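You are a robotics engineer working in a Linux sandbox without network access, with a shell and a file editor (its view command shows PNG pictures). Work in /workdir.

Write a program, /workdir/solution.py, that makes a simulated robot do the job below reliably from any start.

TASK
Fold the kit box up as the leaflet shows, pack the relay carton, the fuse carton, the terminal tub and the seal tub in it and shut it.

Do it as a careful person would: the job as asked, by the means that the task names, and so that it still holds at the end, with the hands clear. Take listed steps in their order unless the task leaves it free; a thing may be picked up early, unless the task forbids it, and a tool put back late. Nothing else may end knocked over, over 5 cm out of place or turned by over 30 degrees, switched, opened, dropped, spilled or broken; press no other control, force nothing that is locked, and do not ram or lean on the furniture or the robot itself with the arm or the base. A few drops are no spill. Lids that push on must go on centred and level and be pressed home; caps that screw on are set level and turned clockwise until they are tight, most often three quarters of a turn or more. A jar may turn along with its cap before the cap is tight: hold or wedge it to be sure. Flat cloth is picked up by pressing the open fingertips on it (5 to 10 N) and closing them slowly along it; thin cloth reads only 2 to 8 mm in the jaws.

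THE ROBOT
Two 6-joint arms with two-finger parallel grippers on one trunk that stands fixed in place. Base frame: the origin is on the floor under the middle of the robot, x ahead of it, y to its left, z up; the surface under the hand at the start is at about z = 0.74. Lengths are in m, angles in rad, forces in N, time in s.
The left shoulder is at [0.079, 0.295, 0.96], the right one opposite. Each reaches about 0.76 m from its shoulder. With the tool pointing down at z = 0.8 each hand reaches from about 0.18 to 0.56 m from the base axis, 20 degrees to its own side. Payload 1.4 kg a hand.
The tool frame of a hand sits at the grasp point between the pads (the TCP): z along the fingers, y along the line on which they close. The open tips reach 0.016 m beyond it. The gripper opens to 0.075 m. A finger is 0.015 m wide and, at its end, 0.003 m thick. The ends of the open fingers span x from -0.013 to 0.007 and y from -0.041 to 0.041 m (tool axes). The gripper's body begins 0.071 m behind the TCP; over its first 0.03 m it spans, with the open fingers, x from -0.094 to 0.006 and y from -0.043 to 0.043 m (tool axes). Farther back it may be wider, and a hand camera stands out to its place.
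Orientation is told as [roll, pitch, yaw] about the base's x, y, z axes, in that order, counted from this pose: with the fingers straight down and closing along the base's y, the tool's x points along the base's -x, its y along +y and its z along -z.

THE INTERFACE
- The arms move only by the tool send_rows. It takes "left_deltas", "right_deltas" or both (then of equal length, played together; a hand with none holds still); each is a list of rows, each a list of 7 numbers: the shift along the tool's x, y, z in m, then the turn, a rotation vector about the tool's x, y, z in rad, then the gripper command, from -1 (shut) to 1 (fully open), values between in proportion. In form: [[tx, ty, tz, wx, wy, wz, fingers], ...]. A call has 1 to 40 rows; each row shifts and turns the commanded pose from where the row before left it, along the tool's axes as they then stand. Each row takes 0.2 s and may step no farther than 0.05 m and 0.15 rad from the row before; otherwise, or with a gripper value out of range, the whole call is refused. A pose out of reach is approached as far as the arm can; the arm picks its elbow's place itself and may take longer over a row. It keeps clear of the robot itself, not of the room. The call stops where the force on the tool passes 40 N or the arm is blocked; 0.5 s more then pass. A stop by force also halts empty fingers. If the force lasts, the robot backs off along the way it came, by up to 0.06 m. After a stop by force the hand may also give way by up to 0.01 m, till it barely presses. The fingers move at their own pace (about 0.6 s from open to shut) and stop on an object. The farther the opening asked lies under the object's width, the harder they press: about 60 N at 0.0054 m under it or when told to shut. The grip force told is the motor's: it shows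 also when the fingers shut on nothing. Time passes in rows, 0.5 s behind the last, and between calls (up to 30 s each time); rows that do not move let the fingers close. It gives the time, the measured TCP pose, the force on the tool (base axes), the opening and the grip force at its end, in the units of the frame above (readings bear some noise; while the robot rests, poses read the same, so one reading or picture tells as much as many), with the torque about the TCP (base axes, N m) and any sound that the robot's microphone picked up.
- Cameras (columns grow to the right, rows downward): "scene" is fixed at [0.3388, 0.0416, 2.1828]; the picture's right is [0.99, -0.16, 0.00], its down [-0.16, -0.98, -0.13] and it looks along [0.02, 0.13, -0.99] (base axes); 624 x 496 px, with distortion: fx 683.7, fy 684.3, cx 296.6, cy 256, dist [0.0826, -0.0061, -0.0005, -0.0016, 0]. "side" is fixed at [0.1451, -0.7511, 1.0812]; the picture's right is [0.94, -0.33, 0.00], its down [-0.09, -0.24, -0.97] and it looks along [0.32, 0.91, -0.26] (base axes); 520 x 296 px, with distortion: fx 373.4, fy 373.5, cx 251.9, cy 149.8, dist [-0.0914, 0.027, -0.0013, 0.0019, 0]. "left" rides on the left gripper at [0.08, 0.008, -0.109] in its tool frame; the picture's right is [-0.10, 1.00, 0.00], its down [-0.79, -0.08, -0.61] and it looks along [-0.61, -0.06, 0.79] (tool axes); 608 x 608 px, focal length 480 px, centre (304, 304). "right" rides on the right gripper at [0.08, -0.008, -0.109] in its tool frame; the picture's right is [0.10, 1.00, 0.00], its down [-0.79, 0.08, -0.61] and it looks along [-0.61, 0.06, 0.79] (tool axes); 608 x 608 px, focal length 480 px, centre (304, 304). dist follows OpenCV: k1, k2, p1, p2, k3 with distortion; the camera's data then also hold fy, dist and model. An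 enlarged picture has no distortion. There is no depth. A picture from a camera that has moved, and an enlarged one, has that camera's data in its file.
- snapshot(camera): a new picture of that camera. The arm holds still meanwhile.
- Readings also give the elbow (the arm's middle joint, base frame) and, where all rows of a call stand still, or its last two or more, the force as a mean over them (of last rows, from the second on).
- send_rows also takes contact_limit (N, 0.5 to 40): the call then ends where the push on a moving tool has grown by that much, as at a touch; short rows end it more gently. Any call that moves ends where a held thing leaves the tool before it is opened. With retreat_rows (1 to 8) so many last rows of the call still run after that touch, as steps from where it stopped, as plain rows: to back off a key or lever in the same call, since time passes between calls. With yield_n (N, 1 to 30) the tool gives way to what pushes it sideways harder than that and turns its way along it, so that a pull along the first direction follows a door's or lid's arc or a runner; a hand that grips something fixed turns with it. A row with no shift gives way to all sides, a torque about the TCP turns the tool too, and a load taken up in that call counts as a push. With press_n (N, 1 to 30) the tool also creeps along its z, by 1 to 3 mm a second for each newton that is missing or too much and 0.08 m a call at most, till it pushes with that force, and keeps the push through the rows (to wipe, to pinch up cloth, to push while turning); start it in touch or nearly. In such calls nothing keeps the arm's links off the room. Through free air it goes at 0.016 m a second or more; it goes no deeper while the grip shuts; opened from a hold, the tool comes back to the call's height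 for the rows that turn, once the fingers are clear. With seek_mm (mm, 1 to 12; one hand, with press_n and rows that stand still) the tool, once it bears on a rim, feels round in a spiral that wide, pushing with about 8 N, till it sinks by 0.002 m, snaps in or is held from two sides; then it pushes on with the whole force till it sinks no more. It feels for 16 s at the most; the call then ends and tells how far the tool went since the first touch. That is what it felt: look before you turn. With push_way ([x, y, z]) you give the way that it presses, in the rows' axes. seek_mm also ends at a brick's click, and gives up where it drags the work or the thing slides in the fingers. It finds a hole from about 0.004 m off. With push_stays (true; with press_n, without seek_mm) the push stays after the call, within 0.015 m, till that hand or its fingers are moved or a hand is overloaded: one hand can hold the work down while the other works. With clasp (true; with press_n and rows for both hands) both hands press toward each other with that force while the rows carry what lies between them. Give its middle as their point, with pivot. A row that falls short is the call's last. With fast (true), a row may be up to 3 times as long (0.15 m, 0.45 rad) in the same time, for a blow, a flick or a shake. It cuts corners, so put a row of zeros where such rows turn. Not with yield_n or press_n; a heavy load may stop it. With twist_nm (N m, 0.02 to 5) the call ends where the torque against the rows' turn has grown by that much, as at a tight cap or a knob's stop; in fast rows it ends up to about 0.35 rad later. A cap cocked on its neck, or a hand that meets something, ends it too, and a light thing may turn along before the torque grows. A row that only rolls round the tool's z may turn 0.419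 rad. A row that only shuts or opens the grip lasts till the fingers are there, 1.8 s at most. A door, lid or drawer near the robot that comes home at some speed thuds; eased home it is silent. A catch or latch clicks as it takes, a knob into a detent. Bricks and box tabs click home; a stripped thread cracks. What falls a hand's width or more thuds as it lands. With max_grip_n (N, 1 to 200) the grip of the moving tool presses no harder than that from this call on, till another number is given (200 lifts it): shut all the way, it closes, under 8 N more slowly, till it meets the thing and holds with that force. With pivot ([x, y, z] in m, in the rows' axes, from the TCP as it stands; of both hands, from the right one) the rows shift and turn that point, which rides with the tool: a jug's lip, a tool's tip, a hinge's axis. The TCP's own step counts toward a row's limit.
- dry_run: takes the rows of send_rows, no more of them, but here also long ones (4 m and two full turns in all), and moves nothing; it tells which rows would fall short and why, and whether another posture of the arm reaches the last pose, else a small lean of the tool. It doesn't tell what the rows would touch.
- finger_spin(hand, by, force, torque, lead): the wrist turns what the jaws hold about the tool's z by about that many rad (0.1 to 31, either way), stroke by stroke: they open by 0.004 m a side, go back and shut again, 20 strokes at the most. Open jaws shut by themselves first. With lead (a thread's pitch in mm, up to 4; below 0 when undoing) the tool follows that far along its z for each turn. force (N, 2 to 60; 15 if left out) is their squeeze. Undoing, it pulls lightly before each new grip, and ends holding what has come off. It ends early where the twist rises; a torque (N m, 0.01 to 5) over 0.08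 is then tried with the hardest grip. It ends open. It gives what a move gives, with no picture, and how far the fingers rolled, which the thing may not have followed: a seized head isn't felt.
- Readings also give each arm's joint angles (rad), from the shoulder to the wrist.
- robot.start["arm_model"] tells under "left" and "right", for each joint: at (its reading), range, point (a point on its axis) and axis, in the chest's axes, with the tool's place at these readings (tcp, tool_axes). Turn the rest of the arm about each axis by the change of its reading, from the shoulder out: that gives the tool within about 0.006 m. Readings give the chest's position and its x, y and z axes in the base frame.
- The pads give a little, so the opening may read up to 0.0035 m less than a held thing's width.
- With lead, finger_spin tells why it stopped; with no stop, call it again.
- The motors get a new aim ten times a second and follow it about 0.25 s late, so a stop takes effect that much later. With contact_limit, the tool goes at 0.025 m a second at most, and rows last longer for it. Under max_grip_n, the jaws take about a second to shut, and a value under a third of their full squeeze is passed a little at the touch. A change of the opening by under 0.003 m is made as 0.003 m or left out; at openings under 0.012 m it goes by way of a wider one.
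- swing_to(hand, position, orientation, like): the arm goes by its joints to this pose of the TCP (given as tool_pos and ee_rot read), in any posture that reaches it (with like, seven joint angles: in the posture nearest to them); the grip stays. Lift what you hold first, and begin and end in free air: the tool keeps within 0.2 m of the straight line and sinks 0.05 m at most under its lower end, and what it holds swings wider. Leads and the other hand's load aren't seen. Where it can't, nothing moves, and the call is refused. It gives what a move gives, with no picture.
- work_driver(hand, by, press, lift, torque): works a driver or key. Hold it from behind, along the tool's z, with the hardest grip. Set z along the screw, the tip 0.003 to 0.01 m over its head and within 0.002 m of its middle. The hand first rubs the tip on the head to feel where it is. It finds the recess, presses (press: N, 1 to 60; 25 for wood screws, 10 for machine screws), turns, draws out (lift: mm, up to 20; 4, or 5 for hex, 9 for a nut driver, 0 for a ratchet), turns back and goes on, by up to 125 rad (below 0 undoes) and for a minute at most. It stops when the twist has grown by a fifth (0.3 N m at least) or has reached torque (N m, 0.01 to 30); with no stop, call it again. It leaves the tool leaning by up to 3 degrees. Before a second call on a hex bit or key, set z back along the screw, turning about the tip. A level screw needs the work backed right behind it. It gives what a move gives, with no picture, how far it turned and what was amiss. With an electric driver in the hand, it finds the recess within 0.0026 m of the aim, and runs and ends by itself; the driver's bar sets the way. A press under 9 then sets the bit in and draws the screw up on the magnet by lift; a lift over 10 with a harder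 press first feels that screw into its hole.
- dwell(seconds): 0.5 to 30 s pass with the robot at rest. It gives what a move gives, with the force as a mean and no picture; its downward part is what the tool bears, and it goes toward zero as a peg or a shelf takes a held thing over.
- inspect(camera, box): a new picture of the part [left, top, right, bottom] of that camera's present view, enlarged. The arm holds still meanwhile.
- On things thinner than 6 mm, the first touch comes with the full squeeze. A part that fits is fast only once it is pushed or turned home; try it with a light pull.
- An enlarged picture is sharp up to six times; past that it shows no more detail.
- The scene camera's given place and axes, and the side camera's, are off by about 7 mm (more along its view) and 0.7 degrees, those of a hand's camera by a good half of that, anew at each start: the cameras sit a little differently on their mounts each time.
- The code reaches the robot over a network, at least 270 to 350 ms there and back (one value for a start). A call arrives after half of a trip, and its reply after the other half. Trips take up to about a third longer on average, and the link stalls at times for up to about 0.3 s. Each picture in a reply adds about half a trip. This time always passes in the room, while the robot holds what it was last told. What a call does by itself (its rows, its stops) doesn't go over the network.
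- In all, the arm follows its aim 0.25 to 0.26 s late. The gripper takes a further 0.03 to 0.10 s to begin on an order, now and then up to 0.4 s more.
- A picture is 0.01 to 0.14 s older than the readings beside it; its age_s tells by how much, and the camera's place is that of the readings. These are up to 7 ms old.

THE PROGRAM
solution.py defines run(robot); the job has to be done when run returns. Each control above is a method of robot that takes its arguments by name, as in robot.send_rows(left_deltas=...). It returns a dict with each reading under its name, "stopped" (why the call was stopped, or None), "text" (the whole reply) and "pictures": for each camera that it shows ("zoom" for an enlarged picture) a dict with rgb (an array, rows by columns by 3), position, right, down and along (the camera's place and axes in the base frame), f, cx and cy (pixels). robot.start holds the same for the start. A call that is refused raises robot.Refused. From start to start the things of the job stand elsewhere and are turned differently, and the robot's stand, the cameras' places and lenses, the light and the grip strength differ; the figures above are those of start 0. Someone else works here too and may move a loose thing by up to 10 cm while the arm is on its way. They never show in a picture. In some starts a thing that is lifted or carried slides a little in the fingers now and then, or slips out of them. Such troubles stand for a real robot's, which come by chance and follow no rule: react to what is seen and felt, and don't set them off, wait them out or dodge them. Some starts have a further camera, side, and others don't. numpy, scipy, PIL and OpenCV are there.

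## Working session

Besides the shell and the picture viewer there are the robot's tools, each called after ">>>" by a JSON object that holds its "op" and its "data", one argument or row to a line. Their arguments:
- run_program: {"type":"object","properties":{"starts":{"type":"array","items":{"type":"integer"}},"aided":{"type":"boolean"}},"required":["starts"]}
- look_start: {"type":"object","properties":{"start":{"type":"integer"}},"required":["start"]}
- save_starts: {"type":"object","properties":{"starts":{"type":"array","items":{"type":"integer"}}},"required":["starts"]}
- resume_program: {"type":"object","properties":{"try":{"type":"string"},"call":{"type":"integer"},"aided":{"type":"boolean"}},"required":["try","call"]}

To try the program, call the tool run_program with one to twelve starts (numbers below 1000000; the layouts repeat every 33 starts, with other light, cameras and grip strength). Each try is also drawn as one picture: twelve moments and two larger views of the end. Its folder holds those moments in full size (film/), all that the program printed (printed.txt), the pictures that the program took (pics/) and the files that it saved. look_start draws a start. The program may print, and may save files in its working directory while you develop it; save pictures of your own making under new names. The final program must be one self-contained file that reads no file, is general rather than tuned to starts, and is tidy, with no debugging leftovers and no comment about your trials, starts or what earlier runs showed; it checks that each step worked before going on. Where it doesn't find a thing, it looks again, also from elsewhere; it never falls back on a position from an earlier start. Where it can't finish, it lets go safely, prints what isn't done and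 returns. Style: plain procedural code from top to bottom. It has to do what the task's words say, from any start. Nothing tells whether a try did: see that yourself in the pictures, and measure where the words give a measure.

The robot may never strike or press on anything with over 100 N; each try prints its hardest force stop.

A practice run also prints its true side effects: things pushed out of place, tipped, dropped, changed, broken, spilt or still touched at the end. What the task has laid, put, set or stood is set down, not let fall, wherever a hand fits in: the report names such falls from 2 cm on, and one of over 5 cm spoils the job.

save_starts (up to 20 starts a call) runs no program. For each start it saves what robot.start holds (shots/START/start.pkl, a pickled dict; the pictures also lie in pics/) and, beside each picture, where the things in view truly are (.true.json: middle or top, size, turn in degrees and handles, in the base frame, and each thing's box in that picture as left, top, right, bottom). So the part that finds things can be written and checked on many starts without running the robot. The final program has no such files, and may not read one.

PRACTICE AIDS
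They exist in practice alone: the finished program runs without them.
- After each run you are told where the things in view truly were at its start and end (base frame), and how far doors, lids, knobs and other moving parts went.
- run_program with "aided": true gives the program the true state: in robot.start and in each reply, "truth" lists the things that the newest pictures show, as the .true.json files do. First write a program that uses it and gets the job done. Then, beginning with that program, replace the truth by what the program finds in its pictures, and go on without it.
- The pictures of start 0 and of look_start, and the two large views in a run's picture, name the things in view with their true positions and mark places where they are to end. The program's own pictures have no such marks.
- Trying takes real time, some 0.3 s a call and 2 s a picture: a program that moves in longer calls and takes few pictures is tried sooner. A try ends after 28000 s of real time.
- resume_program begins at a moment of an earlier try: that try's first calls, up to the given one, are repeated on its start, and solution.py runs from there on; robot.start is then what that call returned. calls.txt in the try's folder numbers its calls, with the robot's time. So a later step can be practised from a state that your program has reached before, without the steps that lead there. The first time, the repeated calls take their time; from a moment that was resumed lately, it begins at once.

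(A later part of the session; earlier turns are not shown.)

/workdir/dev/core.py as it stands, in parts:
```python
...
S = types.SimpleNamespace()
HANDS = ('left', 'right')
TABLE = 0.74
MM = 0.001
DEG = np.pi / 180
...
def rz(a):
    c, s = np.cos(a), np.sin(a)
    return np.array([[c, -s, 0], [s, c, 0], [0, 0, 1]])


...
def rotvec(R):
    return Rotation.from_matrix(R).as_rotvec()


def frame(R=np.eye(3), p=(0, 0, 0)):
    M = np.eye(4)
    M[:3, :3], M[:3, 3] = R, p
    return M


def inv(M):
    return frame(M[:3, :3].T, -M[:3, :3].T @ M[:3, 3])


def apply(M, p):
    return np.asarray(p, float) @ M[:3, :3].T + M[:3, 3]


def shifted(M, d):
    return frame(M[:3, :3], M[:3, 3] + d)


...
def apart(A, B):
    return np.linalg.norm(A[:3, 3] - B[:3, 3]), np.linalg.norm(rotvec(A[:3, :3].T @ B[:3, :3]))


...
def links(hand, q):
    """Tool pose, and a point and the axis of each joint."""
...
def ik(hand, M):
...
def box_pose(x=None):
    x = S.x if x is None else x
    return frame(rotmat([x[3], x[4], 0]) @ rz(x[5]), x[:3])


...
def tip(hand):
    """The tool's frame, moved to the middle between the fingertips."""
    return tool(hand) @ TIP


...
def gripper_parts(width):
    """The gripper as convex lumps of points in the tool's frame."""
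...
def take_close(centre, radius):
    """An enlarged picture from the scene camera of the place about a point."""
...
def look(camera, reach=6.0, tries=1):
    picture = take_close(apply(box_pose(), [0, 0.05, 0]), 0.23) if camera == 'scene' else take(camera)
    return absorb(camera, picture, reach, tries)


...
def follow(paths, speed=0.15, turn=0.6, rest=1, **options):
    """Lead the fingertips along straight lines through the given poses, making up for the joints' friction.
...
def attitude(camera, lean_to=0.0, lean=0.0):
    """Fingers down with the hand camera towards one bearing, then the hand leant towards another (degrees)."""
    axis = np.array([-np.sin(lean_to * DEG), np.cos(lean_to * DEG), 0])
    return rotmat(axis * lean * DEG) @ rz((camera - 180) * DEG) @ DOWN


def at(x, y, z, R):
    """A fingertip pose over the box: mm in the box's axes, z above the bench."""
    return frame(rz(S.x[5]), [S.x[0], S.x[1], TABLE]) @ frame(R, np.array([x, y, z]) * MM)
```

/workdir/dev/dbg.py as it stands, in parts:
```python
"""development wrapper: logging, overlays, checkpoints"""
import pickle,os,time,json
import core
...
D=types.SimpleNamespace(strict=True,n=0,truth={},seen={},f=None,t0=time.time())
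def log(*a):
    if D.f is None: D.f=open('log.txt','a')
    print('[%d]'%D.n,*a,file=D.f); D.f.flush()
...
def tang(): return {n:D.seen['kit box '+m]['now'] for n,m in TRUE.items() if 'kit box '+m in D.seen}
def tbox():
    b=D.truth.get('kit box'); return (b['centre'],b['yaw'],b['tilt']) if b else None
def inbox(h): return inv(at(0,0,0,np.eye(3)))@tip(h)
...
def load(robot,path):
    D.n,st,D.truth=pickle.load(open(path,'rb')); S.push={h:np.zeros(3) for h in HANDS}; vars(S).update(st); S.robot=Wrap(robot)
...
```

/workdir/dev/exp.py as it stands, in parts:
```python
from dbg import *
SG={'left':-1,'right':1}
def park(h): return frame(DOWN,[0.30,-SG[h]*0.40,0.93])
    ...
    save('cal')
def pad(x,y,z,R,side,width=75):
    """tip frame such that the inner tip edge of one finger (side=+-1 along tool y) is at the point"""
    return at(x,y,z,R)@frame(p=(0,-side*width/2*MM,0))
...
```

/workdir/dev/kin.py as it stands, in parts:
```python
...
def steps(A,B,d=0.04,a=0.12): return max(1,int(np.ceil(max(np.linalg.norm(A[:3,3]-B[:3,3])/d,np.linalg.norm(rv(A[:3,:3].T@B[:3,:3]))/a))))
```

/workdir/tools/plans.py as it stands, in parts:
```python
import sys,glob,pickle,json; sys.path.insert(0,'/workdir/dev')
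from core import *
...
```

View /workdir/view/plans.png

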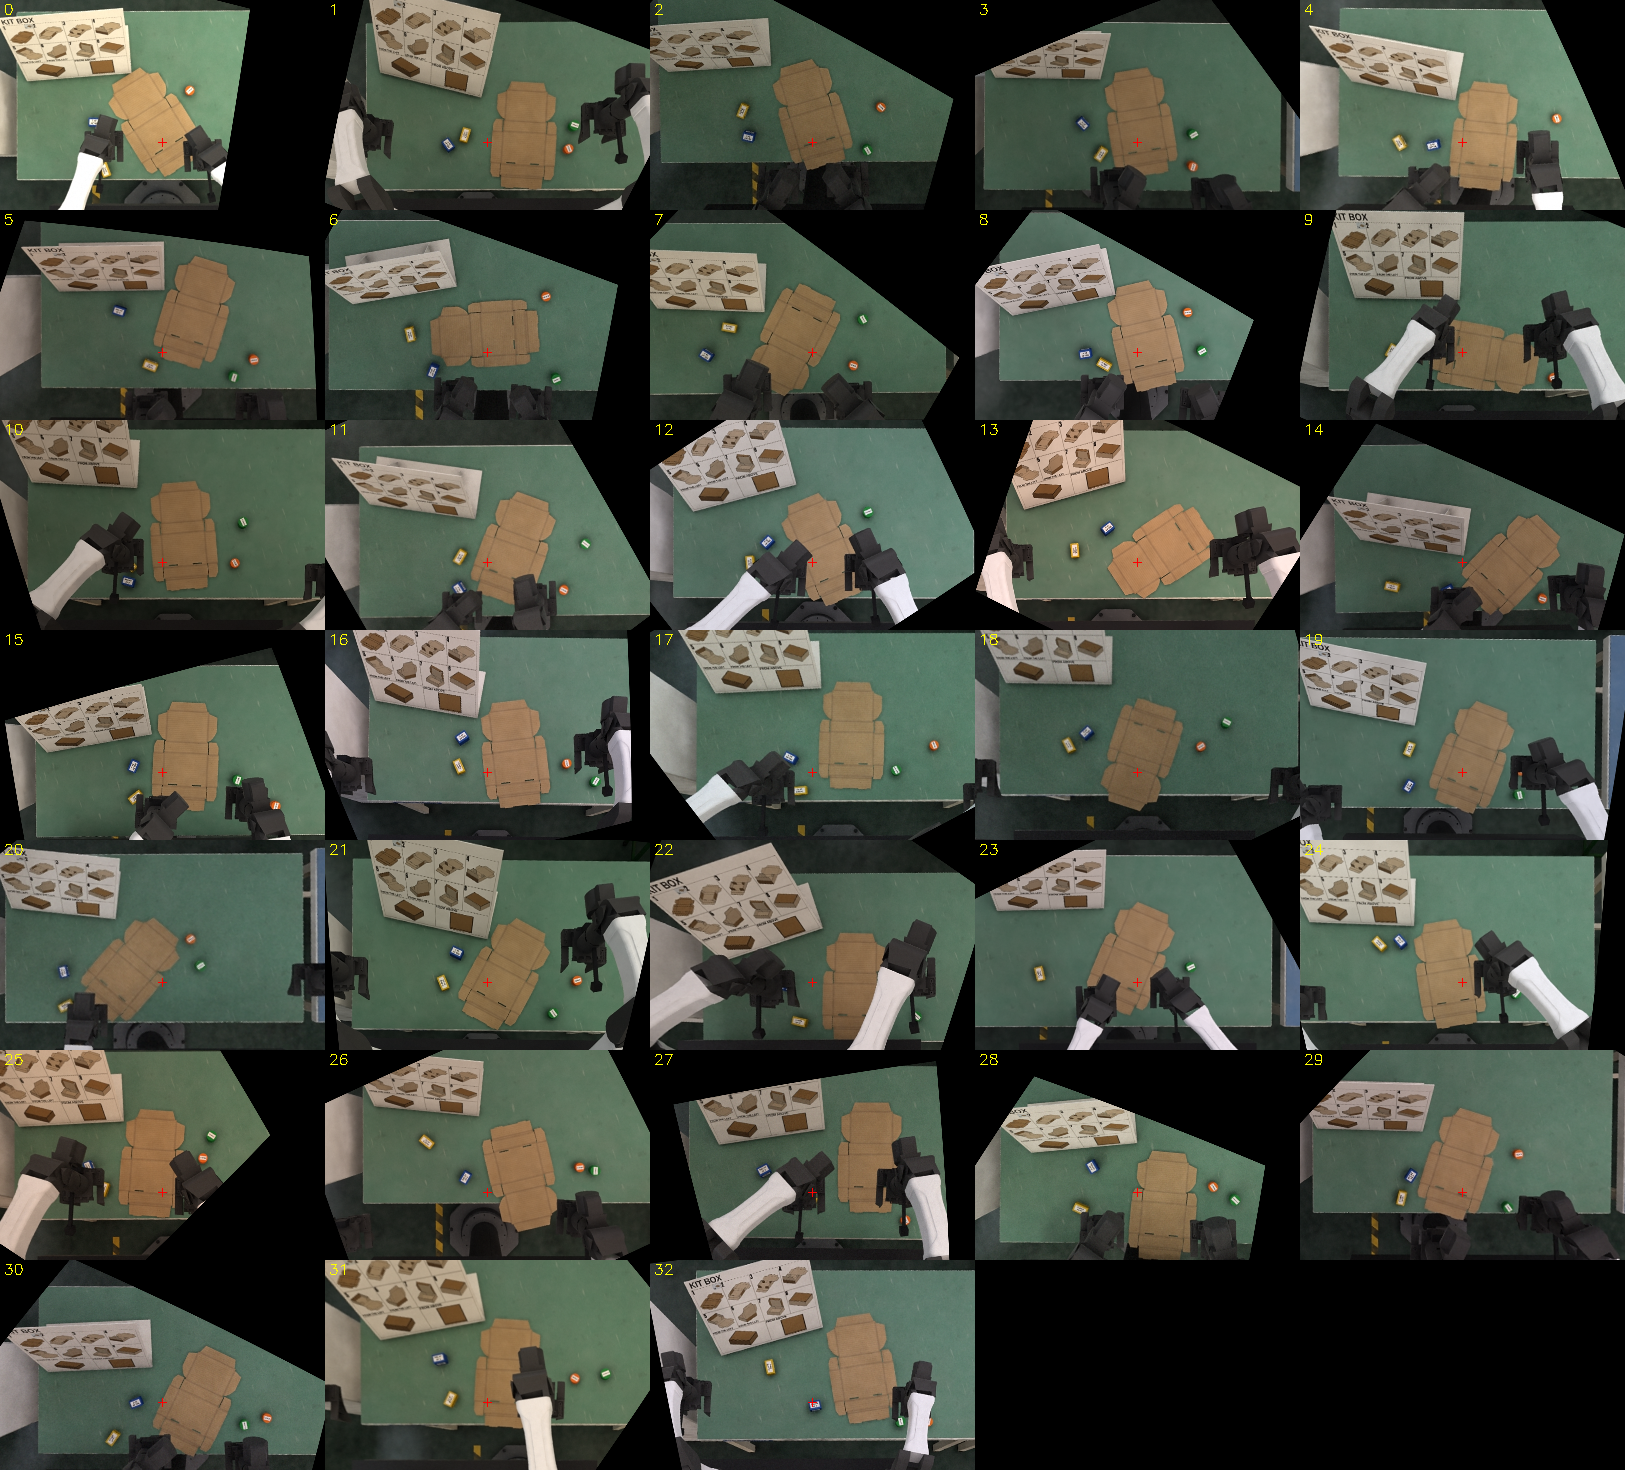

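```bash
cd /workdir
cat > dev/steps.py <<'EOF'
import core
from core import *

SIGN = {'left': -1, 'right': 1}
OTHER = {'left': 'right', 'right': 'left'}
UP = np.array([0, 0, 1.0])


def way(bearing):
    return np.array([np.cos(bearing * DEG), np.sin(bearing * DEG), 0])


def pose(hand, x, y, z, camera, lean_to=0.0, lean=0.0, pad=None):
    """A fingertip pose as told for the right hand; the left hand's is its mirror image.

    With pad (a bearing), the point is not the middle between the tips but the tip of the finger on that side.
    """
    if hand == 'left':
        x, camera, lean_to, pad = -x, 180 - camera, 180 - lean_to, None if pad is None else 180 - pad
    R = attitude(camera, lean_to, lean)
    aside = 0 if pad is None else np.sign(R[:, 1] @ way(pad)) * (S.grip[hand] + 1) * 0.0375 / 2
    return at(x, y, z, R) @ frame(p=(0, -aside, 0))


def force(hand, x, y, z):
    return np.array([SIGN[hand] * x, y, z])


def hold_floor(hand, x, y, press=16):
    S.grip[hand] = -1
    P = lambda z: pose(hand, x, y, z, -90, 0, 28)
    follow({hand: [P(75), P(18)]})
    look(hand)
    follow({hand: [P(3), (P(3), force(hand, -1.5, 0, -press))]}, 0.04)


def lift_hand(hand, z=75):
    M = S.goal.get(hand, tip(hand))
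    follow({hand: [M, shifted(M, UP * (TABLE + z * MM - M[2, 3]))]})


def edge_point(radius, angle, bite, lean):
    """Distance out and height of a fingertip whose pad bears on the edge of a flap (mm)."""
    c, s = np.cos(angle * DEG), np.sin(angle * DEG)
    slope = min(lean, 90 - angle) * DEG
    return radius * c + 1.5 * s - bite * np.sin(slope), 1.5 + radius * s - 1.5 * c - bite * np.cos(slope)


def prise_side(hand):
    S.grip[hand] = 1
    P = lambda x, z, lean=10: pose(hand, x, 0, z, -90, 0, lean, pad=0)
    follow({hand: [P(140, 60), P(138, 9)]})
    look(hand)
    path = [(P(137, 0), force(hand, 0, 0, -2)), (P(129, 0), force(hand, -3, 0, -2)), (P(129, 0), force(hand, -12, 0, -1))]
    for angle in range(0, 46, 5):
        c, s, bend = np.cos(angle * DEG), np.sin(angle * DEG), 1.5 + 4 * min(angle / 20, 1)
        path.append((P(86.5 + 43 * c, 43 * s), force(hand, -12 * c - bend * s, 0, bend * c - 12 * s)))
    follow({hand: path}, 0.025)
    follow({hand: [P(121, 28), P(138, 20), P(138, 4, 25)]}, 0.05)


def push_side(hand, first, last):
    path = []
    for angle in np.linspace(first, last, 10):
        lean = np.interp(angle, (20, 90), (25, 12))
        out, z = edge_point(43, angle, 10, lean)
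        rise = min(lean, 90 - angle)
        push = np.interp(angle, (first, first + 20), (0, 5)) / np.sin((angle + rise) * DEG)
        path.append((pose(hand, 86.5 + out, 0, z, -90, 0, lean, pad=0), force(hand, -push * np.cos(rise * DEG), 0, push * np.sin(rise * DEG))))
    follow({hand: path}, 0.035)
EOF
cat >> dev/dbg.py <<'EOF'
def lean_of(h):
    z=-inbox(h)[:3,2]; return np.array([np.arctan2(z[0],z[2]),np.arctan2(z[1],z[2])])/DEG
def status(hands=HANDS):
    B=inv(at(0,0,0,np.eye(3)))
    return ' '.join('%s%s e%s F%s w%.0f'%(h[0].upper(),inbox(h)[:3,3]*1000,(inbox(h)[:3,3]-(B@S.goal[h])[:3,3])*1000 if h in S.goal else '',(rz(S.x[5]).T@np.array(S.now[h+'_wrist_force'])).round().astype(int),S.now[h+'_gripper_width']*1000) for h in hands)+' | '+' '.join('%s=%.0f'%kv for kv in tang().items() if abs(kv[1])>=1)+' '+tboxs()
def tboxs():
    b=tbox(); return '(%.0f %.0f %.0f y%.0f t%.0f)'%(*(np.array(b[0])*1000),b[1],b[2]) if b else ''
_follow=core.follow
def follow_(paths,*a,**kw):
    r=_follow(paths,*a,**kw); log(sys._getframe(1).f_code.co_name,status(paths)); return r
core.follow=follow=follow_
def peek(tag=''):
    p=take_close(apply(box_pose(),[0,0.03,0.03]),0.2); cv2.imwrite('peek%03d.jpg'%D.n,p['rgb'][:,:,::-1]); log('peek',tag,status([]))
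EOF
sed -i 's/^import pickle,os,time,json/import pickle,os,time,json,sys/; s/,tbox(),. .\.join/,tboxs()," ".join/' dev/dbg.py
python3 - <<'EOF'
s=open('/workdir/dev/exp.py').read()
s=s[:s.index('def pad(')].replace('from dbg import *','from dbg import *\nfrom steps import *')
open('/workdir/dev/exp.py','w').write(s)
EOF
cat > solution.py <<'EOF'
import sys; sys.path.insert(0,'/workdir/dev')
from exp import *
def run(robot):
    load(robot,'/workdir/runs/011_start24/ck_cal.pkl')
    hold_floor('left',15,0)
    h='right'
    prise_side(h)
    for first,last in ((22,60),(40,90),(68,110),(88,120)):
        push_side(h,first,last)
        out,z=edge_point(43,last-35,10,20)
        follow({h:[pose(h,86.5+out+5,0,z,-90,0,20,pad=0)]},0.05)
    S.robot.dwell(seconds=20); peek()
EOF
cat > tools/last.sh <<'EOF'
#!/bin/bash
d=$(ls -d /workdir/runs/* | tail -1); echo $d; cut -c1-${1:-170} $d/log.txt | sed 's/  */ /g; s/\[ /[/g; s/ \]/]/g'
EOF
chmod +x tools/last.sh
```

```text
(no output)
```

>>> {"op": "resume_program", "data": {
  "try": "011_start24",
  "call": 25,
  "aided": true
}}

```text
start 24: the program ran to its end; ended at 108 s after 17 calls; force stops 0; side effects: kit box is still touched; kit box right side is still touched; picture: runs/016_start24/film.png
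truly, at the start (base frame, m): kit box middle [0.393, 0.037, 0.741], turned -81.0 degrees; relay carton middle [0.569, 0.239, 0.755], turned -139.0 degrees; kit box inside top [0.395, 0.038, 0.743], turned -81.0 degrees; fuse carton middle [0.562, 0.323, 0.75], turned -135.0 degrees; terminal tub middle [0.363, -0.221, 0.753], turned -41.0 degrees; seal tub middle [0.435, -0.215, 0.751], turned 36.0 degrees; kit box right front ear middle [0.321, -0.084, 0.741], turned to -0.0 degrees (shut 90.0, open 0.0); kit box right side middle [0.411, -0.069, 0.741], turned to 0.0 degrees (shut 90.0, open 0.0); kit box front wall middle [0.306, 0.023, 0.741], turned to -0.0 degrees (shut 90.0, open 0.0); kit box wall top middle [0.281, 0.019, 0.741], turned to -0.0 degrees (shut 90.0, open 0.0); kit box inner wall middle [0.257, 0.015, 0.741], turned to -0.0 degrees (shut 90.0, open 0.0); kit box right back ear middle [0.497, -0.055, 0.741], turned to 0.0 degrees (shut 90.0, open 0.0); kit box back wall middle [0.48, 0.052, 0.741], turned to -0.0 degrees (shut 90.0, open 0.0); kit box left front ear middle [0.286, 0.129, 0.741], turned to -0.0 degrees (shut 90.0, open 0.0); kit box left side middle [0.375, 0.144, 0.741], turned to 0.0 degrees (shut 90.0, open 0.0); kit box right lid wing middle [0.581, -0.031, 0.741], turned to 0.0 degrees (shut 90.0, open 0.0)
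truly, at the end (base frame, m): kit box middle [0.393, 0.037, 0.741], turned -81.0 degrees; relay carton middle [0.569, 0.239, 0.755], turned -139.0 degrees; kit box inside top [0.395, 0.037, 0.743], turned -81.0 degrees; fuse carton middle [0.562, 0.323, 0.75], turned -135.0 degrees; terminal tub middle [0.363, -0.221, 0.753], turned -41.0 degrees; seal tub middle [0.435, -0.215, 0.751], turned 36.0 degrees; kit box right side middle [0.408, -0.057, 0.761], turned to 67.3 degrees (shut 90.0, open 0.0); kit box left side middle [0.376, 0.144, 0.741], turned to 0.0 degrees (shut 90.0, open 0.0); kit box back wall middle [0.48, 0.051, 0.741], turned to 0.0 degrees (shut 90.0, open 0.0); kit box front wall middle [0.306, 0.023, 0.741], turned to -0.0 degrees (shut 90.0, open 0.0); kit box right back ear middle [0.495, -0.043, 0.761], turned to 0.0 degrees (shut 90.0, open 0.0); kit box right front ear middle [0.319, -0.071, 0.761], turned to 0.0 degrees (shut 90.0, open 0.0); kit box wall top middle [0.281, 0.019, 0.742], turned to -0.0 degrees (shut 90.0, open 0.0); kit box left back ear middle [0.462, 0.157, 0.742], turned to 0.0 degrees (shut 90.0, open 0.0); kit box left front ear middle [0.287, 0.129, 0.742], turned to -0.0 degrees (shut 90.0, open 0.0); kit box inner wall middle [0.257, 0.015, 0.741], turned to -0.0 degrees (shut 90.0, open 0.0)
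truly, parts that move: kit box right front ear turns from 90 (shut) to 0 (open) degrees: -0 at the start, -0 to -0 on the way, 0 at the end; kit box right side turns from 90 (shut) to 0 (open) degrees: 0 at the start, 0 to 114 on the way, 67.3 at the end; kit box front wall turns from 90 (shut) to 0 (open) degrees: -0 at the start, -0 to -0 on the way, -0 at the end; kit box wall top turns from 90 (shut) to 0 (open) degrees: -0 at the start, -0 to -0 on the way, -0 at the end; kit box inner wall turns from 90 (shut) to 0 (open) degrees: -0 at the start, -0 to -0 on the way, -0 at the end; kit box right back ear turns from 90 (shut) to 0 (open) degrees: 0 at the start, 0 to 0 on the way, 0 at the end; kit box back wall turns from 90 (shut) to 0 (open) degrees: -0 at the start, -0 to -0 on the way, 0 at the end; kit box left front ear turns from 90 (shut) to 0 (open) degrees: -0 at the start, -0 to -0 on the way, -0 at the end
```

```bash
/workdir/tools/last.sh
```

```text
/workdir/runs/016_start24
[26] hold_floor L[-15.6 -0.7 18.1] e[-0.6 -0.7 0.1] F[0 3 1] w0 | (393 37 741 y-81 t0)
[27] look left True fit 0.86 n 489 0.1s jump [-0.3 -0. -0.] box [384.9 34.2] -80.7 (393 37 741 y-81 t0) 
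[28] hold_floor L[-17.4 -1.4 3.6] e[-2.4 -1.4 0.6] F[-5 0 22] w0 | (393 37 741 y-81 t0)
[29] prise_side R[102. 1.4 14.8] e[0.9 1.4 -0.7] F[0 1 1] w75 | (393 37 741 y-81 t0)
[30] look right True fit 0.88 n 432 0.1s jump [-0.6 -0.6 -0.] box [385. 34.1] -80.7 (393 37 741 y-81 t0) 
[31] prise_side R[84.3 -2.4 23.4] e[4.3 -2.4 -13.6] F[15 -2 0] w75 | rside=23 (393 37 741 y-81 t0)
[32] prise_side R[105. -0.3 18.8] e[1. -0.3 -1.] F[-1 1 1] w75 | rside=6 (393 37 741 y-81 t0)
[33] push_side R[77.4 -0.8 42.9] e[6.9 -0.8 3.2] F[9 -3 1] w75 | rside=49 (393 37 741 y-81 t0)
[34] run R[93.8 -0.6 20.9] e[1.4 -0.6 -0.9] F[0 1 1] w75 | rside=22 (393 37 741 y-81 t0)
[35] push_side R[42.7 -2.1 44.9] e[-8.6 -2.1 2.6] F[5 -5 0] w75 | rside=104 (393 37 741 y-81 t0)
[36] run R[79.9 -2.7 34.8] e[1.2 -2.7 -4.5] F[-2 4 -1] w75 | rside=53 (393 37 741 y-81 t0)
[37] push_side R[36.9 -0.7 42.7] e[-3. -0.7 1.9] F[6 -4 0] w75 | rside=114 (393 37 741 y-81 t0)
[38] run R[74. -0.3 45.1] e[7.7 -0.3 -0.8] F[-1 5 -1] w75 | rside=61 (393 37 741 y-81 t0)
[39] push_side R[36.5 0.3 44.2] e[1.9 0.3 5.5] F[6 -4 2] w75 | rside=114 (393 37 741 y-81 t0)
[40] run R[70.4 0.1 51.5] e[9.8 0.1 4.4] F[-2 3 0] w75 | rside=67 (393 37 741 y-81 t0)
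[42] peek | rside=67 (393 37 741 y-81 t0)
```

```bash
cd /workdir && cat > solution.py <<'EOF'
import sys; sys.path.insert(0,'/workdir/dev')
from exp import *
def run(robot):
    load(robot,'/workdir/runs/011_start24/ck_cal.pkl')
    hold_floor('left',15,0)
    h='right'
    prise_side(h)
    first=15
    for last,wait in ((110,0),(110,10),(110,30),(110,0),(110,0),(140,0)):
        push_side(h,first,last)
        if wait: S.robot.dwell(seconds=wait); log('waited',status([h]))
        if last>120: peek()
        follow({h:[pose(h,100,0,36,-90,0,15,pad=0),pose(h,130,0,25,-90,0,20,pad=0)]},0.05)
        first=45
    S.robot.dwell(seconds=30); peek()
EOF
```

```text
(no output)
```

>>> {"op": "resume_program", "data": {
  "try": "011_start24",
  "call": 25,
  "aided": true
}}

```text
start 24: the program crashed; ended at 70 s after 8 calls; force stops 0; side effects: kit box is still touched; kit box right side is still touched; picture: runs/017_start24/film.png
truly, at the start (base frame, m): kit box middle [0.393, 0.037, 0.741], turned -81.0 degrees; relay carton middle [0.569, 0.239, 0.755], turned -139.0 degrees; kit box inside top [0.395, 0.038, 0.743], turned -81.0 degrees; fuse carton middle [0.562, 0.323, 0.75], turned -135.0 degrees; terminal tub middle [0.363, -0.221, 0.753], turned -41.0 degrees; seal tub middle [0.435, -0.215, 0.751], turned 36.0 degrees; kit box right front ear middle [0.321, -0.084, 0.741], turned to -0.0 degrees (shut 90.0, open 0.0); kit box right side middle [0.411, -0.069, 0.741], turned to 0.0 degrees (shut 90.0, open 0.0); kit box front wall middle [0.306, 0.023, 0.741], turned to -0.0 degrees (shut 90.0, open 0.0); kit box wall top middle [0.281, 0.019, 0.741], turned to -0.0 degrees (shut 90.0, open 0.0); kit box inner wall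 middle [0.257, 0.015, 0.741], turned to -0.0 degrees (shut 90.0, open 0.0); kit box right back ear middle [0.497, -0.055, 0.741], turned to 0.0 degrees (shut 90.0, open 0.0); kit box back wall middle [0.48, 0.052, 0.741], turned to -0.0 degrees (shut 90.0, open 0.0); kit box left front ear middle [0.286, 0.129, 0.741], turned to -0.0 degrees (shut 90.0, open 0.0); kit box left side middle [0.375, 0.144, 0.741], turned to 0.0 degrees (shut 90.0, open 0.0); kit box right lid wing middle [0.581, -0.031, 0.741], turned to 0.0 degrees (shut 90.0, open 0.0)
truly, at the end (base frame, m): kit box middle [0.393, 0.037, 0.741], turned -81.0 degrees; relay carton middle [0.569, 0.239, 0.755], turned -139.0 degrees; kit box inside top [0.395, 0.038, 0.743], turned -81.0 degrees; fuse carton middle [0.562, 0.323, 0.75], turned -135.0 degrees; terminal tub middle [0.363, -0.221, 0.753], turned -41.0 degrees; seal tub middle [0.435, -0.215, 0.751], turned 36.0 degrees; kit box right side middle [0.405, -0.038, 0.761], turned to 117.8 degrees (shut 90.0, open 0.0); kit box left side middle [0.375, 0.144, 0.741], turned to 0.0 degrees (shut 90.0, open 0.0); kit box front wall middle [0.306, 0.023, 0.741], turned to -0.0 degrees (shut 90.0, open 0.0); kit box back wall middle [0.48, 0.052, 0.741], turned to 0.0 degrees (shut 90.0, open 0.0); kit box right back ear middle [0.492, -0.024, 0.76], turned to 0.0 degrees (shut 90.0, open 0.0); kit box right front ear middle [0.316, -0.053, 0.76], turned to 0.0 degrees (shut 90.0, open 0.0); kit box wall top middle [0.281, 0.019, 0.742], turned to -0.0 degrees (shut 90.0, open 0.0); kit box left back ear middle [0.462, 0.158, 0.741], turned to 0.0 degrees (shut 90.0, open 0.0); kit box left front ear middle [0.286, 0.129, 0.742], turned to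 -0.0 degrees (shut 90.0, open 0.0); kit box inner wall middle [0.257, 0.015, 0.741], turned to -0.0 degrees (shut 90.0, open 0.0)
truly, parts that move: kit box right front ear turns from 90 (shut) to 0 (open) degrees: -0 at the start, -0 to -0 on the way, 0 at the end; kit box right side turns from 90 (shut) to 0 (open) degrees: 0 at the start, 0 to 117.8 on the way, 117.8 at the end; kit box front wall turns from 90 (shut) to 0 (open) degrees: -0 at the start, -0 to -0 on the way, -0 at the end; kit box wall top turns from 90 (shut) to 0 (open) degrees: -0 at the start, -0 to -0 on the way, -0 at the end; kit box inner wall turns from 90 (shut) to 0 (open) degrees: -0 at the start, -0 to -0 on the way, -0 at the end; kit box right back ear turns from 90 (shut) to 0 (open) degrees: 0 at the start, 0 to 0 on the way, 0 at the end; kit box back wall turns from 90 (shut) to 0 (open) degrees: -0 at the start, -0 to -0 on the way, 0 at the end; kit box left front ear turns from 90 (shut) to 0 (open) degrees: -0 at the start, -0 to -0 on the way, -0 at the end
short
```

```bash
/workdir/tools/last.sh
```

```text
/workdir/runs/017_start24
[26] hold_floor L[-15.6 -0.7 18.1] e[-0.6 -0.7 0.1] F[0 3 1] w0 | (393 37 741 y-81 t0)
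[27] look left True fit 0.86 n 489 0.1s jump [-0.3 -0. -0.] box [384.9 34.2] -80.7 (393 37 741 y-81 t0) 
[28] hold_floor L[-17.5 -1.7 3.6] e[-2.5 -1.7 0.6] F[-6 -1 22] w0 | (393 37 741 y-81 t0)
[29] prise_side R[101.6 1.1 15.4] e[0.5 1.1 -0.1] F[1 0 1] w75 | (393 37 741 y-81 t0)
[30] look right True fit 0.89 n 424 0.1s jump [-0.4 -0.4 0.1] box [384.9 34.1] -80.7 (393 37 741 y-81 t0) 
[31] prise_side R[84.9 -2.9 22.6] e[4.9 -2.9 -14.3] F[14 -2 0] w75 | rside=21 (393 37 741 y-81 t0)
[32] prise_side R[105.8 0.1 19.2] e[1.8 0.1 -0.6] F[-1 1 0] w75 | rside=5 (393 37 741 y-81 t0)
[33] TEXT ['right hand out of reach, approached as far as the arm can: row 16 (row 16: the arm would meet the other arm; short by 0.006 m and 0.017 rad)']
```

```bash
cd /workdir && sed -i "s/hold_floor('left',15,0)/hold_floor('left',55,0,20)/" solution.py
```

```text
(no output)
```

>>> {"op": "resume_program", "data": {
  "try": "011_start24",
  "call": 25,
  "aided": true
}}

```text
start 24: the program ran to its end; ended at 178 s after 24 calls; force stops 0; side effects: kit box is still touched; picture: runs/018_start24/film.png
truly, at the start (base frame, m): kit box middle [0.393, 0.037, 0.741], turned -81.0 degrees; relay carton middle [0.569, 0.239, 0.755], turned -139.0 degrees; kit box inside top [0.395, 0.038, 0.743], turned -81.0 degrees; fuse carton middle [0.562, 0.323, 0.75], turned -135.0 degrees; terminal tub middle [0.363, -0.221, 0.753], turned -41.0 degrees; seal tub middle [0.435, -0.215, 0.751], turned 36.0 degrees; kit box right front ear middle [0.321, -0.084, 0.741], turned to -0.0 degrees (shut 90.0, open 0.0); kit box right side middle [0.411, -0.069, 0.741], turned to 0.0 degrees (shut 90.0, open 0.0); kit box front wall middle [0.306, 0.023, 0.741], turned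 to -0.0 degrees (shut 90.0, open 0.0); kit box wall top middle [0.281, 0.019, 0.741], turned to -0.0 degrees (shut 90.0, open 0.0); kit box inner wall middle [0.257, 0.015, 0.741], turned to -0.0 degrees (shut 90.0, open 0.0); kit box right back ear middle [0.497, -0.055, 0.741], turned to 0.0 degrees (shut 90.0, open 0.0); kit box back wall middle [0.48, 0.052, 0.741], turned to -0.0 degrees (shut 90.0, open 0.0); kit box left front ear middle [0.286, 0.129, 0.741], turned to -0.0 degrees (shut 90.0, open 0.0); kit box left side middle [0.375, 0.144, 0.741], turned to 0.0 degrees (shut 90.0, open 0.0); kit box right lid wing middle [0.581, -0.031, 0.741], turned to 0.0 degrees (shut 90.0, open 0.0)
truly, at the end (base frame, m): kit box middle [0.393, 0.036, 0.741], turned -81.0 degrees; relay carton middle [0.569, 0.239, 0.755], turned -139.0 degrees; kit box inside top [0.395, 0.036, 0.743], turned -81.0 degrees; fuse carton middle [0.562, 0.323, 0.75], turned -135.0 degrees; terminal tub middle [0.363, -0.221, 0.753], turned -41.0 degrees; seal tub middle [0.435, -0.215, 0.751], turned 36.0 degrees; kit box right side middle [0.407, -0.053, 0.763], turned to 80.6 degrees (shut 90.0, open 0.0); kit box left side middle [0.376, 0.142, 0.742], turned to 0.0 degrees (shut 90.0, open 0.0); kit box right back ear middle [0.494, -0.04, 0.763], turned to -1.1 degrees (shut 90.0, open 0.0); kit box right front ear middle [0.318, -0.068, 0.763], turned to -1.1 degrees (shut 90.0, open 0.0); kit box left back ear middle [0.463, 0.156, 0.742], turned to 0.0 degrees (shut 90.0, open 0.0); kit box left front ear middle [0.287, 0.128, 0.742], turned to -0.0 degrees (shut 90.0, open 0.0); kit box back wall middle [0.481, 0.049, 0.741], turned to 0.0 degrees (shut 90.0, open 0.0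); kit box front wall middle [0.306, 0.022, 0.742], turned to 0.0 degrees (shut 90.0, open 0.0); kit box wall top middle [0.282, 0.018, 0.742], turned to -0.0 degrees (shut 90.0, open 0.0); kit box inner wall middle [0.257, 0.014, 0.742], turned to -0.0 degrees (shut 90.0, open 0.0)
truly, parts that move: kit box right front ear turns from 90 (shut) to 0 (open) degrees: -0 at the start, -7.8 to -0 on the way, -1.1 at the end; kit box right side turns from 90 (shut) to 0 (open) degrees: 0 at the start, 0 to 138.2 on the way, 80.6 at the end; kit box front wall turns from 90 (shut) to 0 (open) degrees: -0 at the start, -0 to -0 on the way, 0 at the end; kit box wall top turns from 90 (shut) to 0 (open) degrees: -0 at the start, -0 to -0 on the way, -0 at the end; kit box inner wall turns from 90 (shut) to 0 (open) degrees: -0 at the start, -0 to -0 on the way, -0 at the end; kit box right back ear turns from 90 (shut) to 0 (open) degrees: 0 at the start, -7.7 to 0 on the way, -1.1 at the end; kit box back wall turns from 90 (shut) to 0 (open) degrees: -0 at the start, -0 to -0 on the way, 0 at the end; kit box left front ear turns from 90 (shut) to 0 (open) degrees: -0 at the start, -0 to -0 on the way, -0 at the end
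```

```bash
/workdir/tools/last.sh
```

```text
/workdir/runs/018_start24
[26] hold_floor L[-56.2 0. 18.] e[-1.2 0. 0.] F[0 1 2] w0 | (393 37 741 y-81 t0)
[27] look left True fit 0.89 n 478 0.1s jump [0.1 -0.1 0.1] box [384.7 34.] -80.7 (393 37 741 y-81 t0) 
[28] hold_floor L[-57.6 -1.3 3.6] e[-2.6 -1.3 0.6] F[-4 1 26] w0 | (393 37 741 y-81 t0)
[29] prise_side R[101.2 1.1 15.1] e[0.2 1.1 -0.5] F[1 -1 1] w75 | (393 37 741 y-81 t0)
[30] look right True fit 0.89 n 429 0.1s jump [-0.5 -0.5 0.1] box [384.7 34.] -80.7 (393 37 741 y-81 t0) 
[31] prise_side R[84.1 -2.6 24.1] e[4.2 -2.6 -12.8] F[14 -2 0] w75 | rside=24 (393 37 741 y-81 t0)
[32] prise_side R[104.8 1.1 21.2] e[0.8 1.1 1.4] F[-1 1 0] w75 | rside=6 (393 37 741 y-81 t0)
[33] push_side R[29.2 -0.3 42.8] e[-10.8 -0.3 2.] F[5 -2 2] w75 | rside=125 (393 37 741 y-81 t0)
[34] run R[95.2 -2.5 37.7] e[0.5 -2.5 -0.1] F[-1 4 -1] w75 | rside=64 (393 37 741 y-81 t0)
[35] push_side R[30.7 1.2 41.2] e[-9.2 1.2 0.4] F[3 1 2] w75 | rside=125 (393 37 741 y-81 t0)
[36] waited R[30.7 1.2 41.2] e[-9.2 1.2 0.4] F[3 1 2] w75 | rside=126 (393 37 741 y-81 t0)
[37] run R[95.3 -2.8 35.4] e[0.5 -2.8 -2.4] F[-1 4 -1] w75 | rside=75 (393 37 741 y-81 t0)
[38] push_side R[25.1 2.5 44.3] e[-14.8 2.5 3.5] F[5 -4 3] w75 | rside=130 (393 37 741 y-81 t0)
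[39] waited R[25.1 2.5 44.3] e[-14.8 2.5 3.5] F[5 -4 3] w75 | rside=132 (393 37 741 y-81 t0)
[40] run R[95.8 -2.3 34.5] e[1.1 -2.3 -3.3] F[-2 6 -1] w75 | rside=79 (393 37 741 y-81 t0)
[41] push_side R[25.2 1.9 42.5] e[-14.7 1.9 1.7] F[5 -3 1] w75 | rside=132 (393 37 741 y-81 t0)
[42] run R[96.3 -2.1 35.8] e[1.5 -2.1 -2.] F[-1 4 -2] w75 | rside=79 (393 37 741 y-81 t0)
[43] push_side R[25.2 2.5 42.7] e[-14.7 2.5 1.9] F[5 -4 1] w75 | rside=132 (393 36 741 y-81 t0)
[44] run R[95.6 -2.6 35.4] e[0.8 -2.6 -2.4] F[-1 4 -2] w75 | rside=79 (393 36 741 y-81 t0)
[45] push_side R[21.5 2.5 38.1] e[-4. 2.5 6.4] F[5 -5 7] w75 | rside=138 rfe=-7 rbe=-7 (393 36 741 y-81 t0)
[46] peek | rside=138 rfe=-8 rbe=-8 (393 36 741 y-81 t0)
[47] run R[95.5 -3.3 35.3] e[0.7 -3.3 -2.6] F[-1 3 -1] w75 | rside=81 rfe=-1 rbe=-1 (393 36 741 y-81 t0)
[49] peek | rside=81 rfe=-1 rbe=-1 (393 36 741 y-81 t0)
```

```bash
cd /workdir
cat > solution.py <<'EOF'
import sys; sys.path.insert(0,'/workdir/dev')
from exp import *
import re
def row(A,B,g):
    Dm=inv(A)@B; return [float(v) for v in (*Dm[:3,3],*rotvec(Dm[:3,:3]),g)]
def run(robot):
    load(robot,'/workdir/runs/011_start24/ck_cal.pkl')
    rng=np.random.default_rng(1); out=[]
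    def ok(h,M):
        q=ik(h,M); return min((q-Q_LOW).min(),(Q_HIGH-q).min())>0.06 and apart(fk(h,q),M)[0]<1e-4
    def rand(h,x,y,z):
        s=-SIGN[h]
        R=attitude(180-s*30+rng.uniform(-105,105),s*90+rng.uniform(-110,110),rng.uniform(0,45)); return frame(R,[x,y,z])
    while len(out)<260:
        body=len(out)>=170
        if body:
            L=S.aim['left']; A=rand('right',0.36,rng.uniform(-.25,0.05),rng.uniform(.74,.92)); d=np.array([-0.005,0,0])
        else:
            x=rng.uniform(.38,.48); L=rand('left',x,0.06,rng.uniform(.74,.82)); A=rand('right',x+rng.uniform(-.09,.09),-0.21,rng.uniform(.74,.86)); d=np.array([0,0.0065,0])
        Ps=[shifted(A,d*i) for i in range(39)]
        if not(ok('left',L) and all(ok('right',P) for P in Ps[::6])): continue
        g=rng.choice([-1.,1.],2)
        r=robot.dry_run(left_deltas=[row(S.aim['left'],L,g[0])]+[[0]*6+[g[0]]]*39,right_deltas=[[0]*6+[g[1]],row(S.aim['right'],A,g[1])]+[row(Ps[i],Ps[i+1],g[1]) for i in range(38)])
        out.append((L,Ps,g,r['text']))
    pickle.dump(out,open('probes.pkl','wb'))
EOF
```

```text
(no output)
```

>>> {"op": "resume_program", "data": {
  "try": "011_start24",
  "call": 25
}}

```text
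start 24: the program ran to its end; ended at 144 s after 260 calls; force stops 0; side effects: none; picture: runs/019_start24/film.png
truly, at the start (base frame, m): kit box middle [0.393, 0.037, 0.741], turned -81.0 degrees; relay carton middle [0.569, 0.239, 0.755], turned -139.0 degrees; kit box inside top [0.395, 0.038, 0.743], turned -81.0 degrees; fuse carton middle [0.562, 0.323, 0.75], turned -135.0 degrees; terminal tub middle [0.363, -0.221, 0.753], turned -41.0 degrees; seal tub middle [0.435, -0.215, 0.751], turned 36.0 degrees; kit box right front ear middle [0.321, -0.084, 0.741], turned to -0.0 degrees (shut 90.0, open 0.0); kit box right side middle [0.411, -0.069, 0.741], turned to 0.0 degrees (shut 90.0, open 0.0); kit box front wall middle [0.306, 0.023, 0.741], turned to -0.0 degrees (shut 90.0, open 0.0); kit box wall top middle [0.281, 0.019, 0.741], turned to -0.0 degrees (shut 90.0, open 0.0); kit box inner wall middle [0.257, 0.015, 0.741], turned to -0.0 degrees (shut 90.0, open 0.0); kit box right back ear middle [0.497, -0.055, 0.741], turned to 0.0 degrees (shut 90.0, open 0.0); kit box back wall middle [0.48, 0.052, 0.741], turned to -0.0 degrees (shut 90.0, open 0.0); kit box left front ear middle [0.286, 0.129, 0.741], turned to -0.0 degrees (shut 90.0, open 0.0); kit box left side middle [0.375, 0.144, 0.741], turned to 0.0 degrees (shut 90.0, open 0.0); kit box right lid wing middle [0.581, -0.031, 0.741], turned to 0.0 degrees (shut 90.0, open 0.0)
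truly, at the end (base frame, m): kit box middle [0.393, 0.037, 0.741], turned -81.0 degrees; relay carton middle [0.569, 0.239, 0.755], turned -139.0 degrees; kit box inside top [0.395, 0.038, 0.743], turned -81.0 degrees; fuse carton middle [0.562, 0.323, 0.75], turned -135.0 degrees; terminal tub middle [0.363, -0.221, 0.753], turned -41.0 degrees; seal tub middle [0.435, -0.215, 0.751], turned 36.0 degrees; kit box left side middle [0.375, 0.144, 0.741], turned to 0.0 degrees (shut 90.0, open 0.0); kit box left front ear middle [0.286, 0.129, 0.741], turned to -0.0 degrees (shut 90.0, open 0.0); kit box left back ear middle [0.462, 0.158, 0.741], turned to 0.0 degrees (shut 90.0, open 0.0); kit box right front ear middle [0.321, -0.084, 0.741], turned to -0.0 degrees (shut 90.0, open 0.0); kit box left lid wing middle [0.549, 0.162, 0.741], turned to 0.0 degrees (shut 90.0, open 0.0); kit box right side middle [0.411, -0.069, 0.741], turned to 0.0 degrees (shut 90.0, open 0.0); kit box front wall middle [0.306, 0.023, 0.741], turned to -0.0 degrees (shut 90.0, open 0.0); kit box wall top middle [0.281, 0.019, 0.741], turned to -0.0 degrees (shut 90.0, open 0.0); leaflet middle [0.742, 0.393, 0.873], turned -92.0 degrees; kit box back wall middle [0.48, 0.052, 0.741], turned to -0.0 degrees (shut 90.0, open 0.0)
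truly, parts that move: kit box right front ear turns from 90 (shut) to 0 (open) degrees: -0 at the start, -0 to -0 on the way, -0 at the end; kit box right side turns from 90 (shut) to 0 (open) degrees: 0 at the start, 0 to 0 on the way, 0 at the end; kit box front wall turns from 90 (shut) to 0 (open) degrees: -0 at the start, -0 to -0 on the way, -0 at the end; kit box wall top turns from 90 (shut) to 0 (open) degrees: -0 at the start, -0 to -0 on the way, -0 at the end; kit box inner wall turns from 90 (shut) to 0 (open) degrees: -0 at the start, -0 to -0 on the way, -0 at the end; kit box right back ear turns from 90 (shut) to 0 (open) degrees: 0 at the start, 0 to 0 on the way, 0 at the end; kit box back wall turns from 90 (shut) to 0 (open) degrees: -0 at the start, -0 to -0 on the way, -0 at the end; kit box left front ear turns from 90 (shut) to 0 (open) degrees: -0 at the start, -0 to -0 on the way, -0 at the end
```

```bash
cd /workdir && python3 -c "
import pickle,glob
o=pickle.load(open(glob.glob('runs/*/probes.pkl')[-1],'rb'))
for i in (0,1,2,3,171,172,173): print(i,o[i][3][:420].replace('\n',' / '))
"
```

```text
0 right hand would fall short: row 21, 22, 23, 24, 25, 26, 27, 28, 29, 30, 31, 32, 33, 34, 35, 36, 37, 38, 39, 40 (row 21: the arm would meet the other arm; short by 0.008 m and 0.0 rad; no clear posture reaches the last pose from here; it does with the tool turned by [0.262, 0.052, 0.0] rad about the base axes)
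1 every row is in reach
2 right hand would fall short: row 28, 29, 30, 31, 32, 33, 34, 35, 36, 37, 38, 39, 40 (row 28: the arm would meet the other arm; short by 0.006 m and 0.0 rad; another posture of the arm reaches the last pose)
3 right hand would fall short: row 32, 33, 34, 35, 36, 37, 38, 39, 40 (row 32: the arm would meet the other arm; short by 0.004 m and 0.0 rad; another posture of the arm reaches the last pose)
171 right hand would fall short: row 39, 40 (row 39: the arm would meet the robot's body; short by 0.008 m and 0.0 rad; no clear posture reaches the last pose from here)
172 right hand would fall short: row 35, 36, 37, 38, 39, 40 (row 35: the arm would meet the robot's body; short by 0.007 m and 0.0 rad; no clear posture reaches the last pose from here)
173 right hand would fall short: row 39, 40 (row 39: the arm would meet the robot's body; short by 0.004 m and 0.0 rad; another posture of the arm reaches the last pose)
```

```bash
cd /workdir && cat > dev/clash.py <<'EOF'
"""offline clearance model (dev only)"""
from core import *
from scipy.spatial import ConvexHull
from functools import lru_cache
def fill(part,step=0.006):
    h=ConvexHull(part,qhull_options='QJ'); out=[]
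    for t in part[h.simplices]:
        n=int(max(np.linalg.norm(t-np.roll(t,1,0),axis=1))/step)+1
        a,b=np.meshgrid(np.arange(n+1),np.arange(n+1)); k=a+b<=n
        out.append(t[0]+np.outer(a[k]/n,t[1]-t[0])+np.outer(b[k]/n,t[2]-t[0]))
    P=np.vstack(out); return P[np.unique((P/step*1.5).round(),axis=0,return_index=True)[1]]
def lump(xs,ys,zs): return np.array([(x,y,z) for x in xs for y in ys for z in zs],float)*MM
@lru_cache(None)
def cloud(w):
    parts=gripper_parts(w*MM)[3:]
    P=[fill(p,0.003) for p in parts]; names=['finger']*len(P)
    for n,p in (('body',lump((-100,6),(-43,43),(-68,-92))),('motor',lump((-73,-15),(-29,29),(-92,-200))),('stalk',lump((-15,70),(-8,8),(-120,-135))),('cam',lump((68,102),(-18,18),(-103,-138)))):
        P.append(fill(p)); names.append(n)
    return np.vstack(P),np.concatenate([[n]*len(p) for n,p in zip(names,P)])
def arm(h,q,w):
    M,pts,ax=links(h,q); P,N=cloud(round(w)); P=apply(M,P)
    s=np.linspace(0,1,25)[:,None]
    rods=np.vstack([pts[2]+s*(pts[3]-pts[2]),pts[3]+s[::3]*(pts[4]-pts[3])])
    return np.vstack([P,rods]),np.r_[N,['fore']*25,['wrist']*9],np.r_[np.zeros(len(P)),[0.035]*25,[0.035]*9]
def gap(qL,wL,qR,wR):
    A,NA,rA=arm('left',qL,wL); B,NB,rB=arm('right',qR,wR); best=(9,)
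    for k in (rB==0,rB>0):
        d,i=cKDTree(B[k]).query(A); d=d-rA-rB[k][i]; j=d.argmin(); best=min(best,(d[j],NA[j],NB[k][i[j]]))
    return best
EOF
cat > tools/probes.py <<'EOF'
import sys,glob,pickle,re,collections; sys.path.insert(0,'/workdir/dev')
from clash import *
np.set_printoptions(precision=0,suppress=True,linewidth=170)
o=pickle.load(open(glob.glob('runs/*/probes.pkl')[-1],'rb')); by=collections.defaultdict(list); free=[]
for i,(L,Ps,g,t) in enumerate(o):
    m=re.search(r'right hand would fall short: row (\d+).*?\(row \d+: ([^;]*);',t)
    if 'left hand would' in t: continue
    k=int(m.group(1))-2 if m else 38
    if k<1: continue
    P=Ps[k]; w=(g+1)*37.5
    if i<170:
        d=gap(ik('left',L),w[0],ik('right',P),w[1])
        if m and 'other arm' in m.group(2): by[tuple(sorted(d[1:]))].append(d[0]*1000)
        elif not m: free.append(d[0]*1000)
        else: print(i,m.group(2))
    else:
        A,N,r=arm('right',ik('right',P),w[1]); j=(A[:,0]-r).argmin()
        by[('BODY' if m and 'body' in m.group(2) else 'ok',N[j])].append('%.0f/%.0f/%.0f'%(1000*(A[j,0]-r[j]),1000*A[j,1],1000*A[j,2]))
for k,v in by.items(): print(k,len(v),np.sort(v) if not isinstance(v[0],str) else ' '.join(sorted(v)))
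print('free',np.sort(free))
EOF
python3 tools/probes.py
```

```text
8 joint 4 at its end (1 is at the shoulder)
(np.str_('body'), np.str_('finger')) 34 [ 0.  0.  0.  0.  0.  0.  0.  0.  0.  0.  0.  0.  0.  0.  0.  0.  0.  0.  0.  0.  0.  0.  1.  1.  1.  2.  4.  9. 10. 13. 14. 23. 29. 50.]
(np.str_('cam'), np.str_('wrist')) 14 [-23. -22. -21. -20. -20. -16. -15. -13.  -4.  -3.  -2.  -1.  -1.  14.]
(np.str_('finger'), np.str_('finger')) 38 [ 0.  0.  0.  0.  0.  0.  0.  0.  0.  0.  0.  0.  0.  0.  0.  0.  0.  0.  0.  0.  0.  0.  0.  0.  0.  0.  0.  0.  0.  0.  1.  2.  4.  5.  6. 10. 13. 15.]
(np.str_('body'), np.str_('wrist')) 6 [-8. -6. -1.  0.  9. 16.]
(np.str_('cam'), np.str_('cam')) 1 [1.]
(np.str_('finger'), np.str_('stalk')) 4 [0. 0. 1. 1.]
(np.str_('cam'), np.str_('finger')) 3 [0. 0. 7.]
(np.str_('finger'), np.str_('motor')) 2 [ 0. 30.]
(np.str_('body'), np.str_('body')) 6 [ 1.  1.  4.  8. 16. 19.]
(np.str_('body'), np.str_('cam')) 1 [0.]
(np.str_('body'), np.str_('motor')) 2 [ 5. 12.]
(np.str_('finger'), np.str_('wrist')) 5 [-13. -12.  -7.  -1.  -1.]
(np.str_('cam'), np.str_('stalk')) 2 [1. 2.]
(np.str_('cam'), np.str_('motor')) 2 [ 0. 22.]
('ok', np.str_('fore')) 19 -28/-344/1208 -29/-361/1204 -52/-484/1107 -8/-329/1216 26/-296/1224 26/-299/1223 30/-294/1224 32/-291/1224 33/-281/1224 34/-241/1221 34/-286/1224 35/-216/1216 38/-274/1224 45/-288/1224 51/-276/1224 52/-248/1221 6/-308/1221 60/-235/1218 66/-193/1206
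('BODY', np.str_('fore')) 63 -30/-337/1209 -38/-369/1198 -4/-310/1219 -44/-437/1159 -5/-389/1198 -7/-324/1217 -79/-206/1170 -79/-297/1193 -8/-324/1217 -87/-292/1189 -94/-411/1150 109/-210/1203 111/-207/1202 112/-159/1180 113/-177/1189 114/-188/1194 116/-237/1208 116/-271/1213 12/-317/1221 122/-198/1195 125/-274/1210 126/-287/1211 138/-192/916 14/-307/1222 148/-287/1203 149/-238/1196 171/-262/1189 19/-299/1223 19/-321/1221 21/-300/1223 21/-304/1223 29/-276/1224 29/-282/1224 31/-228/1219 31/-296/1224 34/-286/1224 38/-293/1224 40/-278/1224 43/-276/1224 43/-282/1224 50/-232/1219 50/-271/1223 53/-253/1222 54/-262/1223 56/-271/1223 57/-188/1206 61/-187/1205 61/-285/1223 63/-192/1207 66/-244/1219 71/-242/1218 72/-203/1209 73/-219/1213 74/-260/1220 82/-228/1214 86/-138/1175 87/-209/1208 88/-192/1202 89/-221/1211 89/-247/1216 89/-280/1220 97/-211/1206 97/-268/1217
('BODY', np.str_('cam')) 6 112/-84/876 116/-125/930 27/-12/955 54/22/977 58/48/990 94/-71/873
('ok', np.str_('motor')) 1 25/35/1076
('ok', np.str_('cam')) 1 109/-201/869
free [-6.  0.  0.  0.  0.  0.  0.  0.  0.  0.  0.  0.  0.  0.  0.  0.  0.  0.  0.  0.  0.  0.  0.  0.  0.  0.  0.  1.  1.  1.  1.  1.  2.  3.  3.  4.  5.  8.  9. 11. 11. 12.
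 12. 12. 13. 18. 20. 25. 51.]
```

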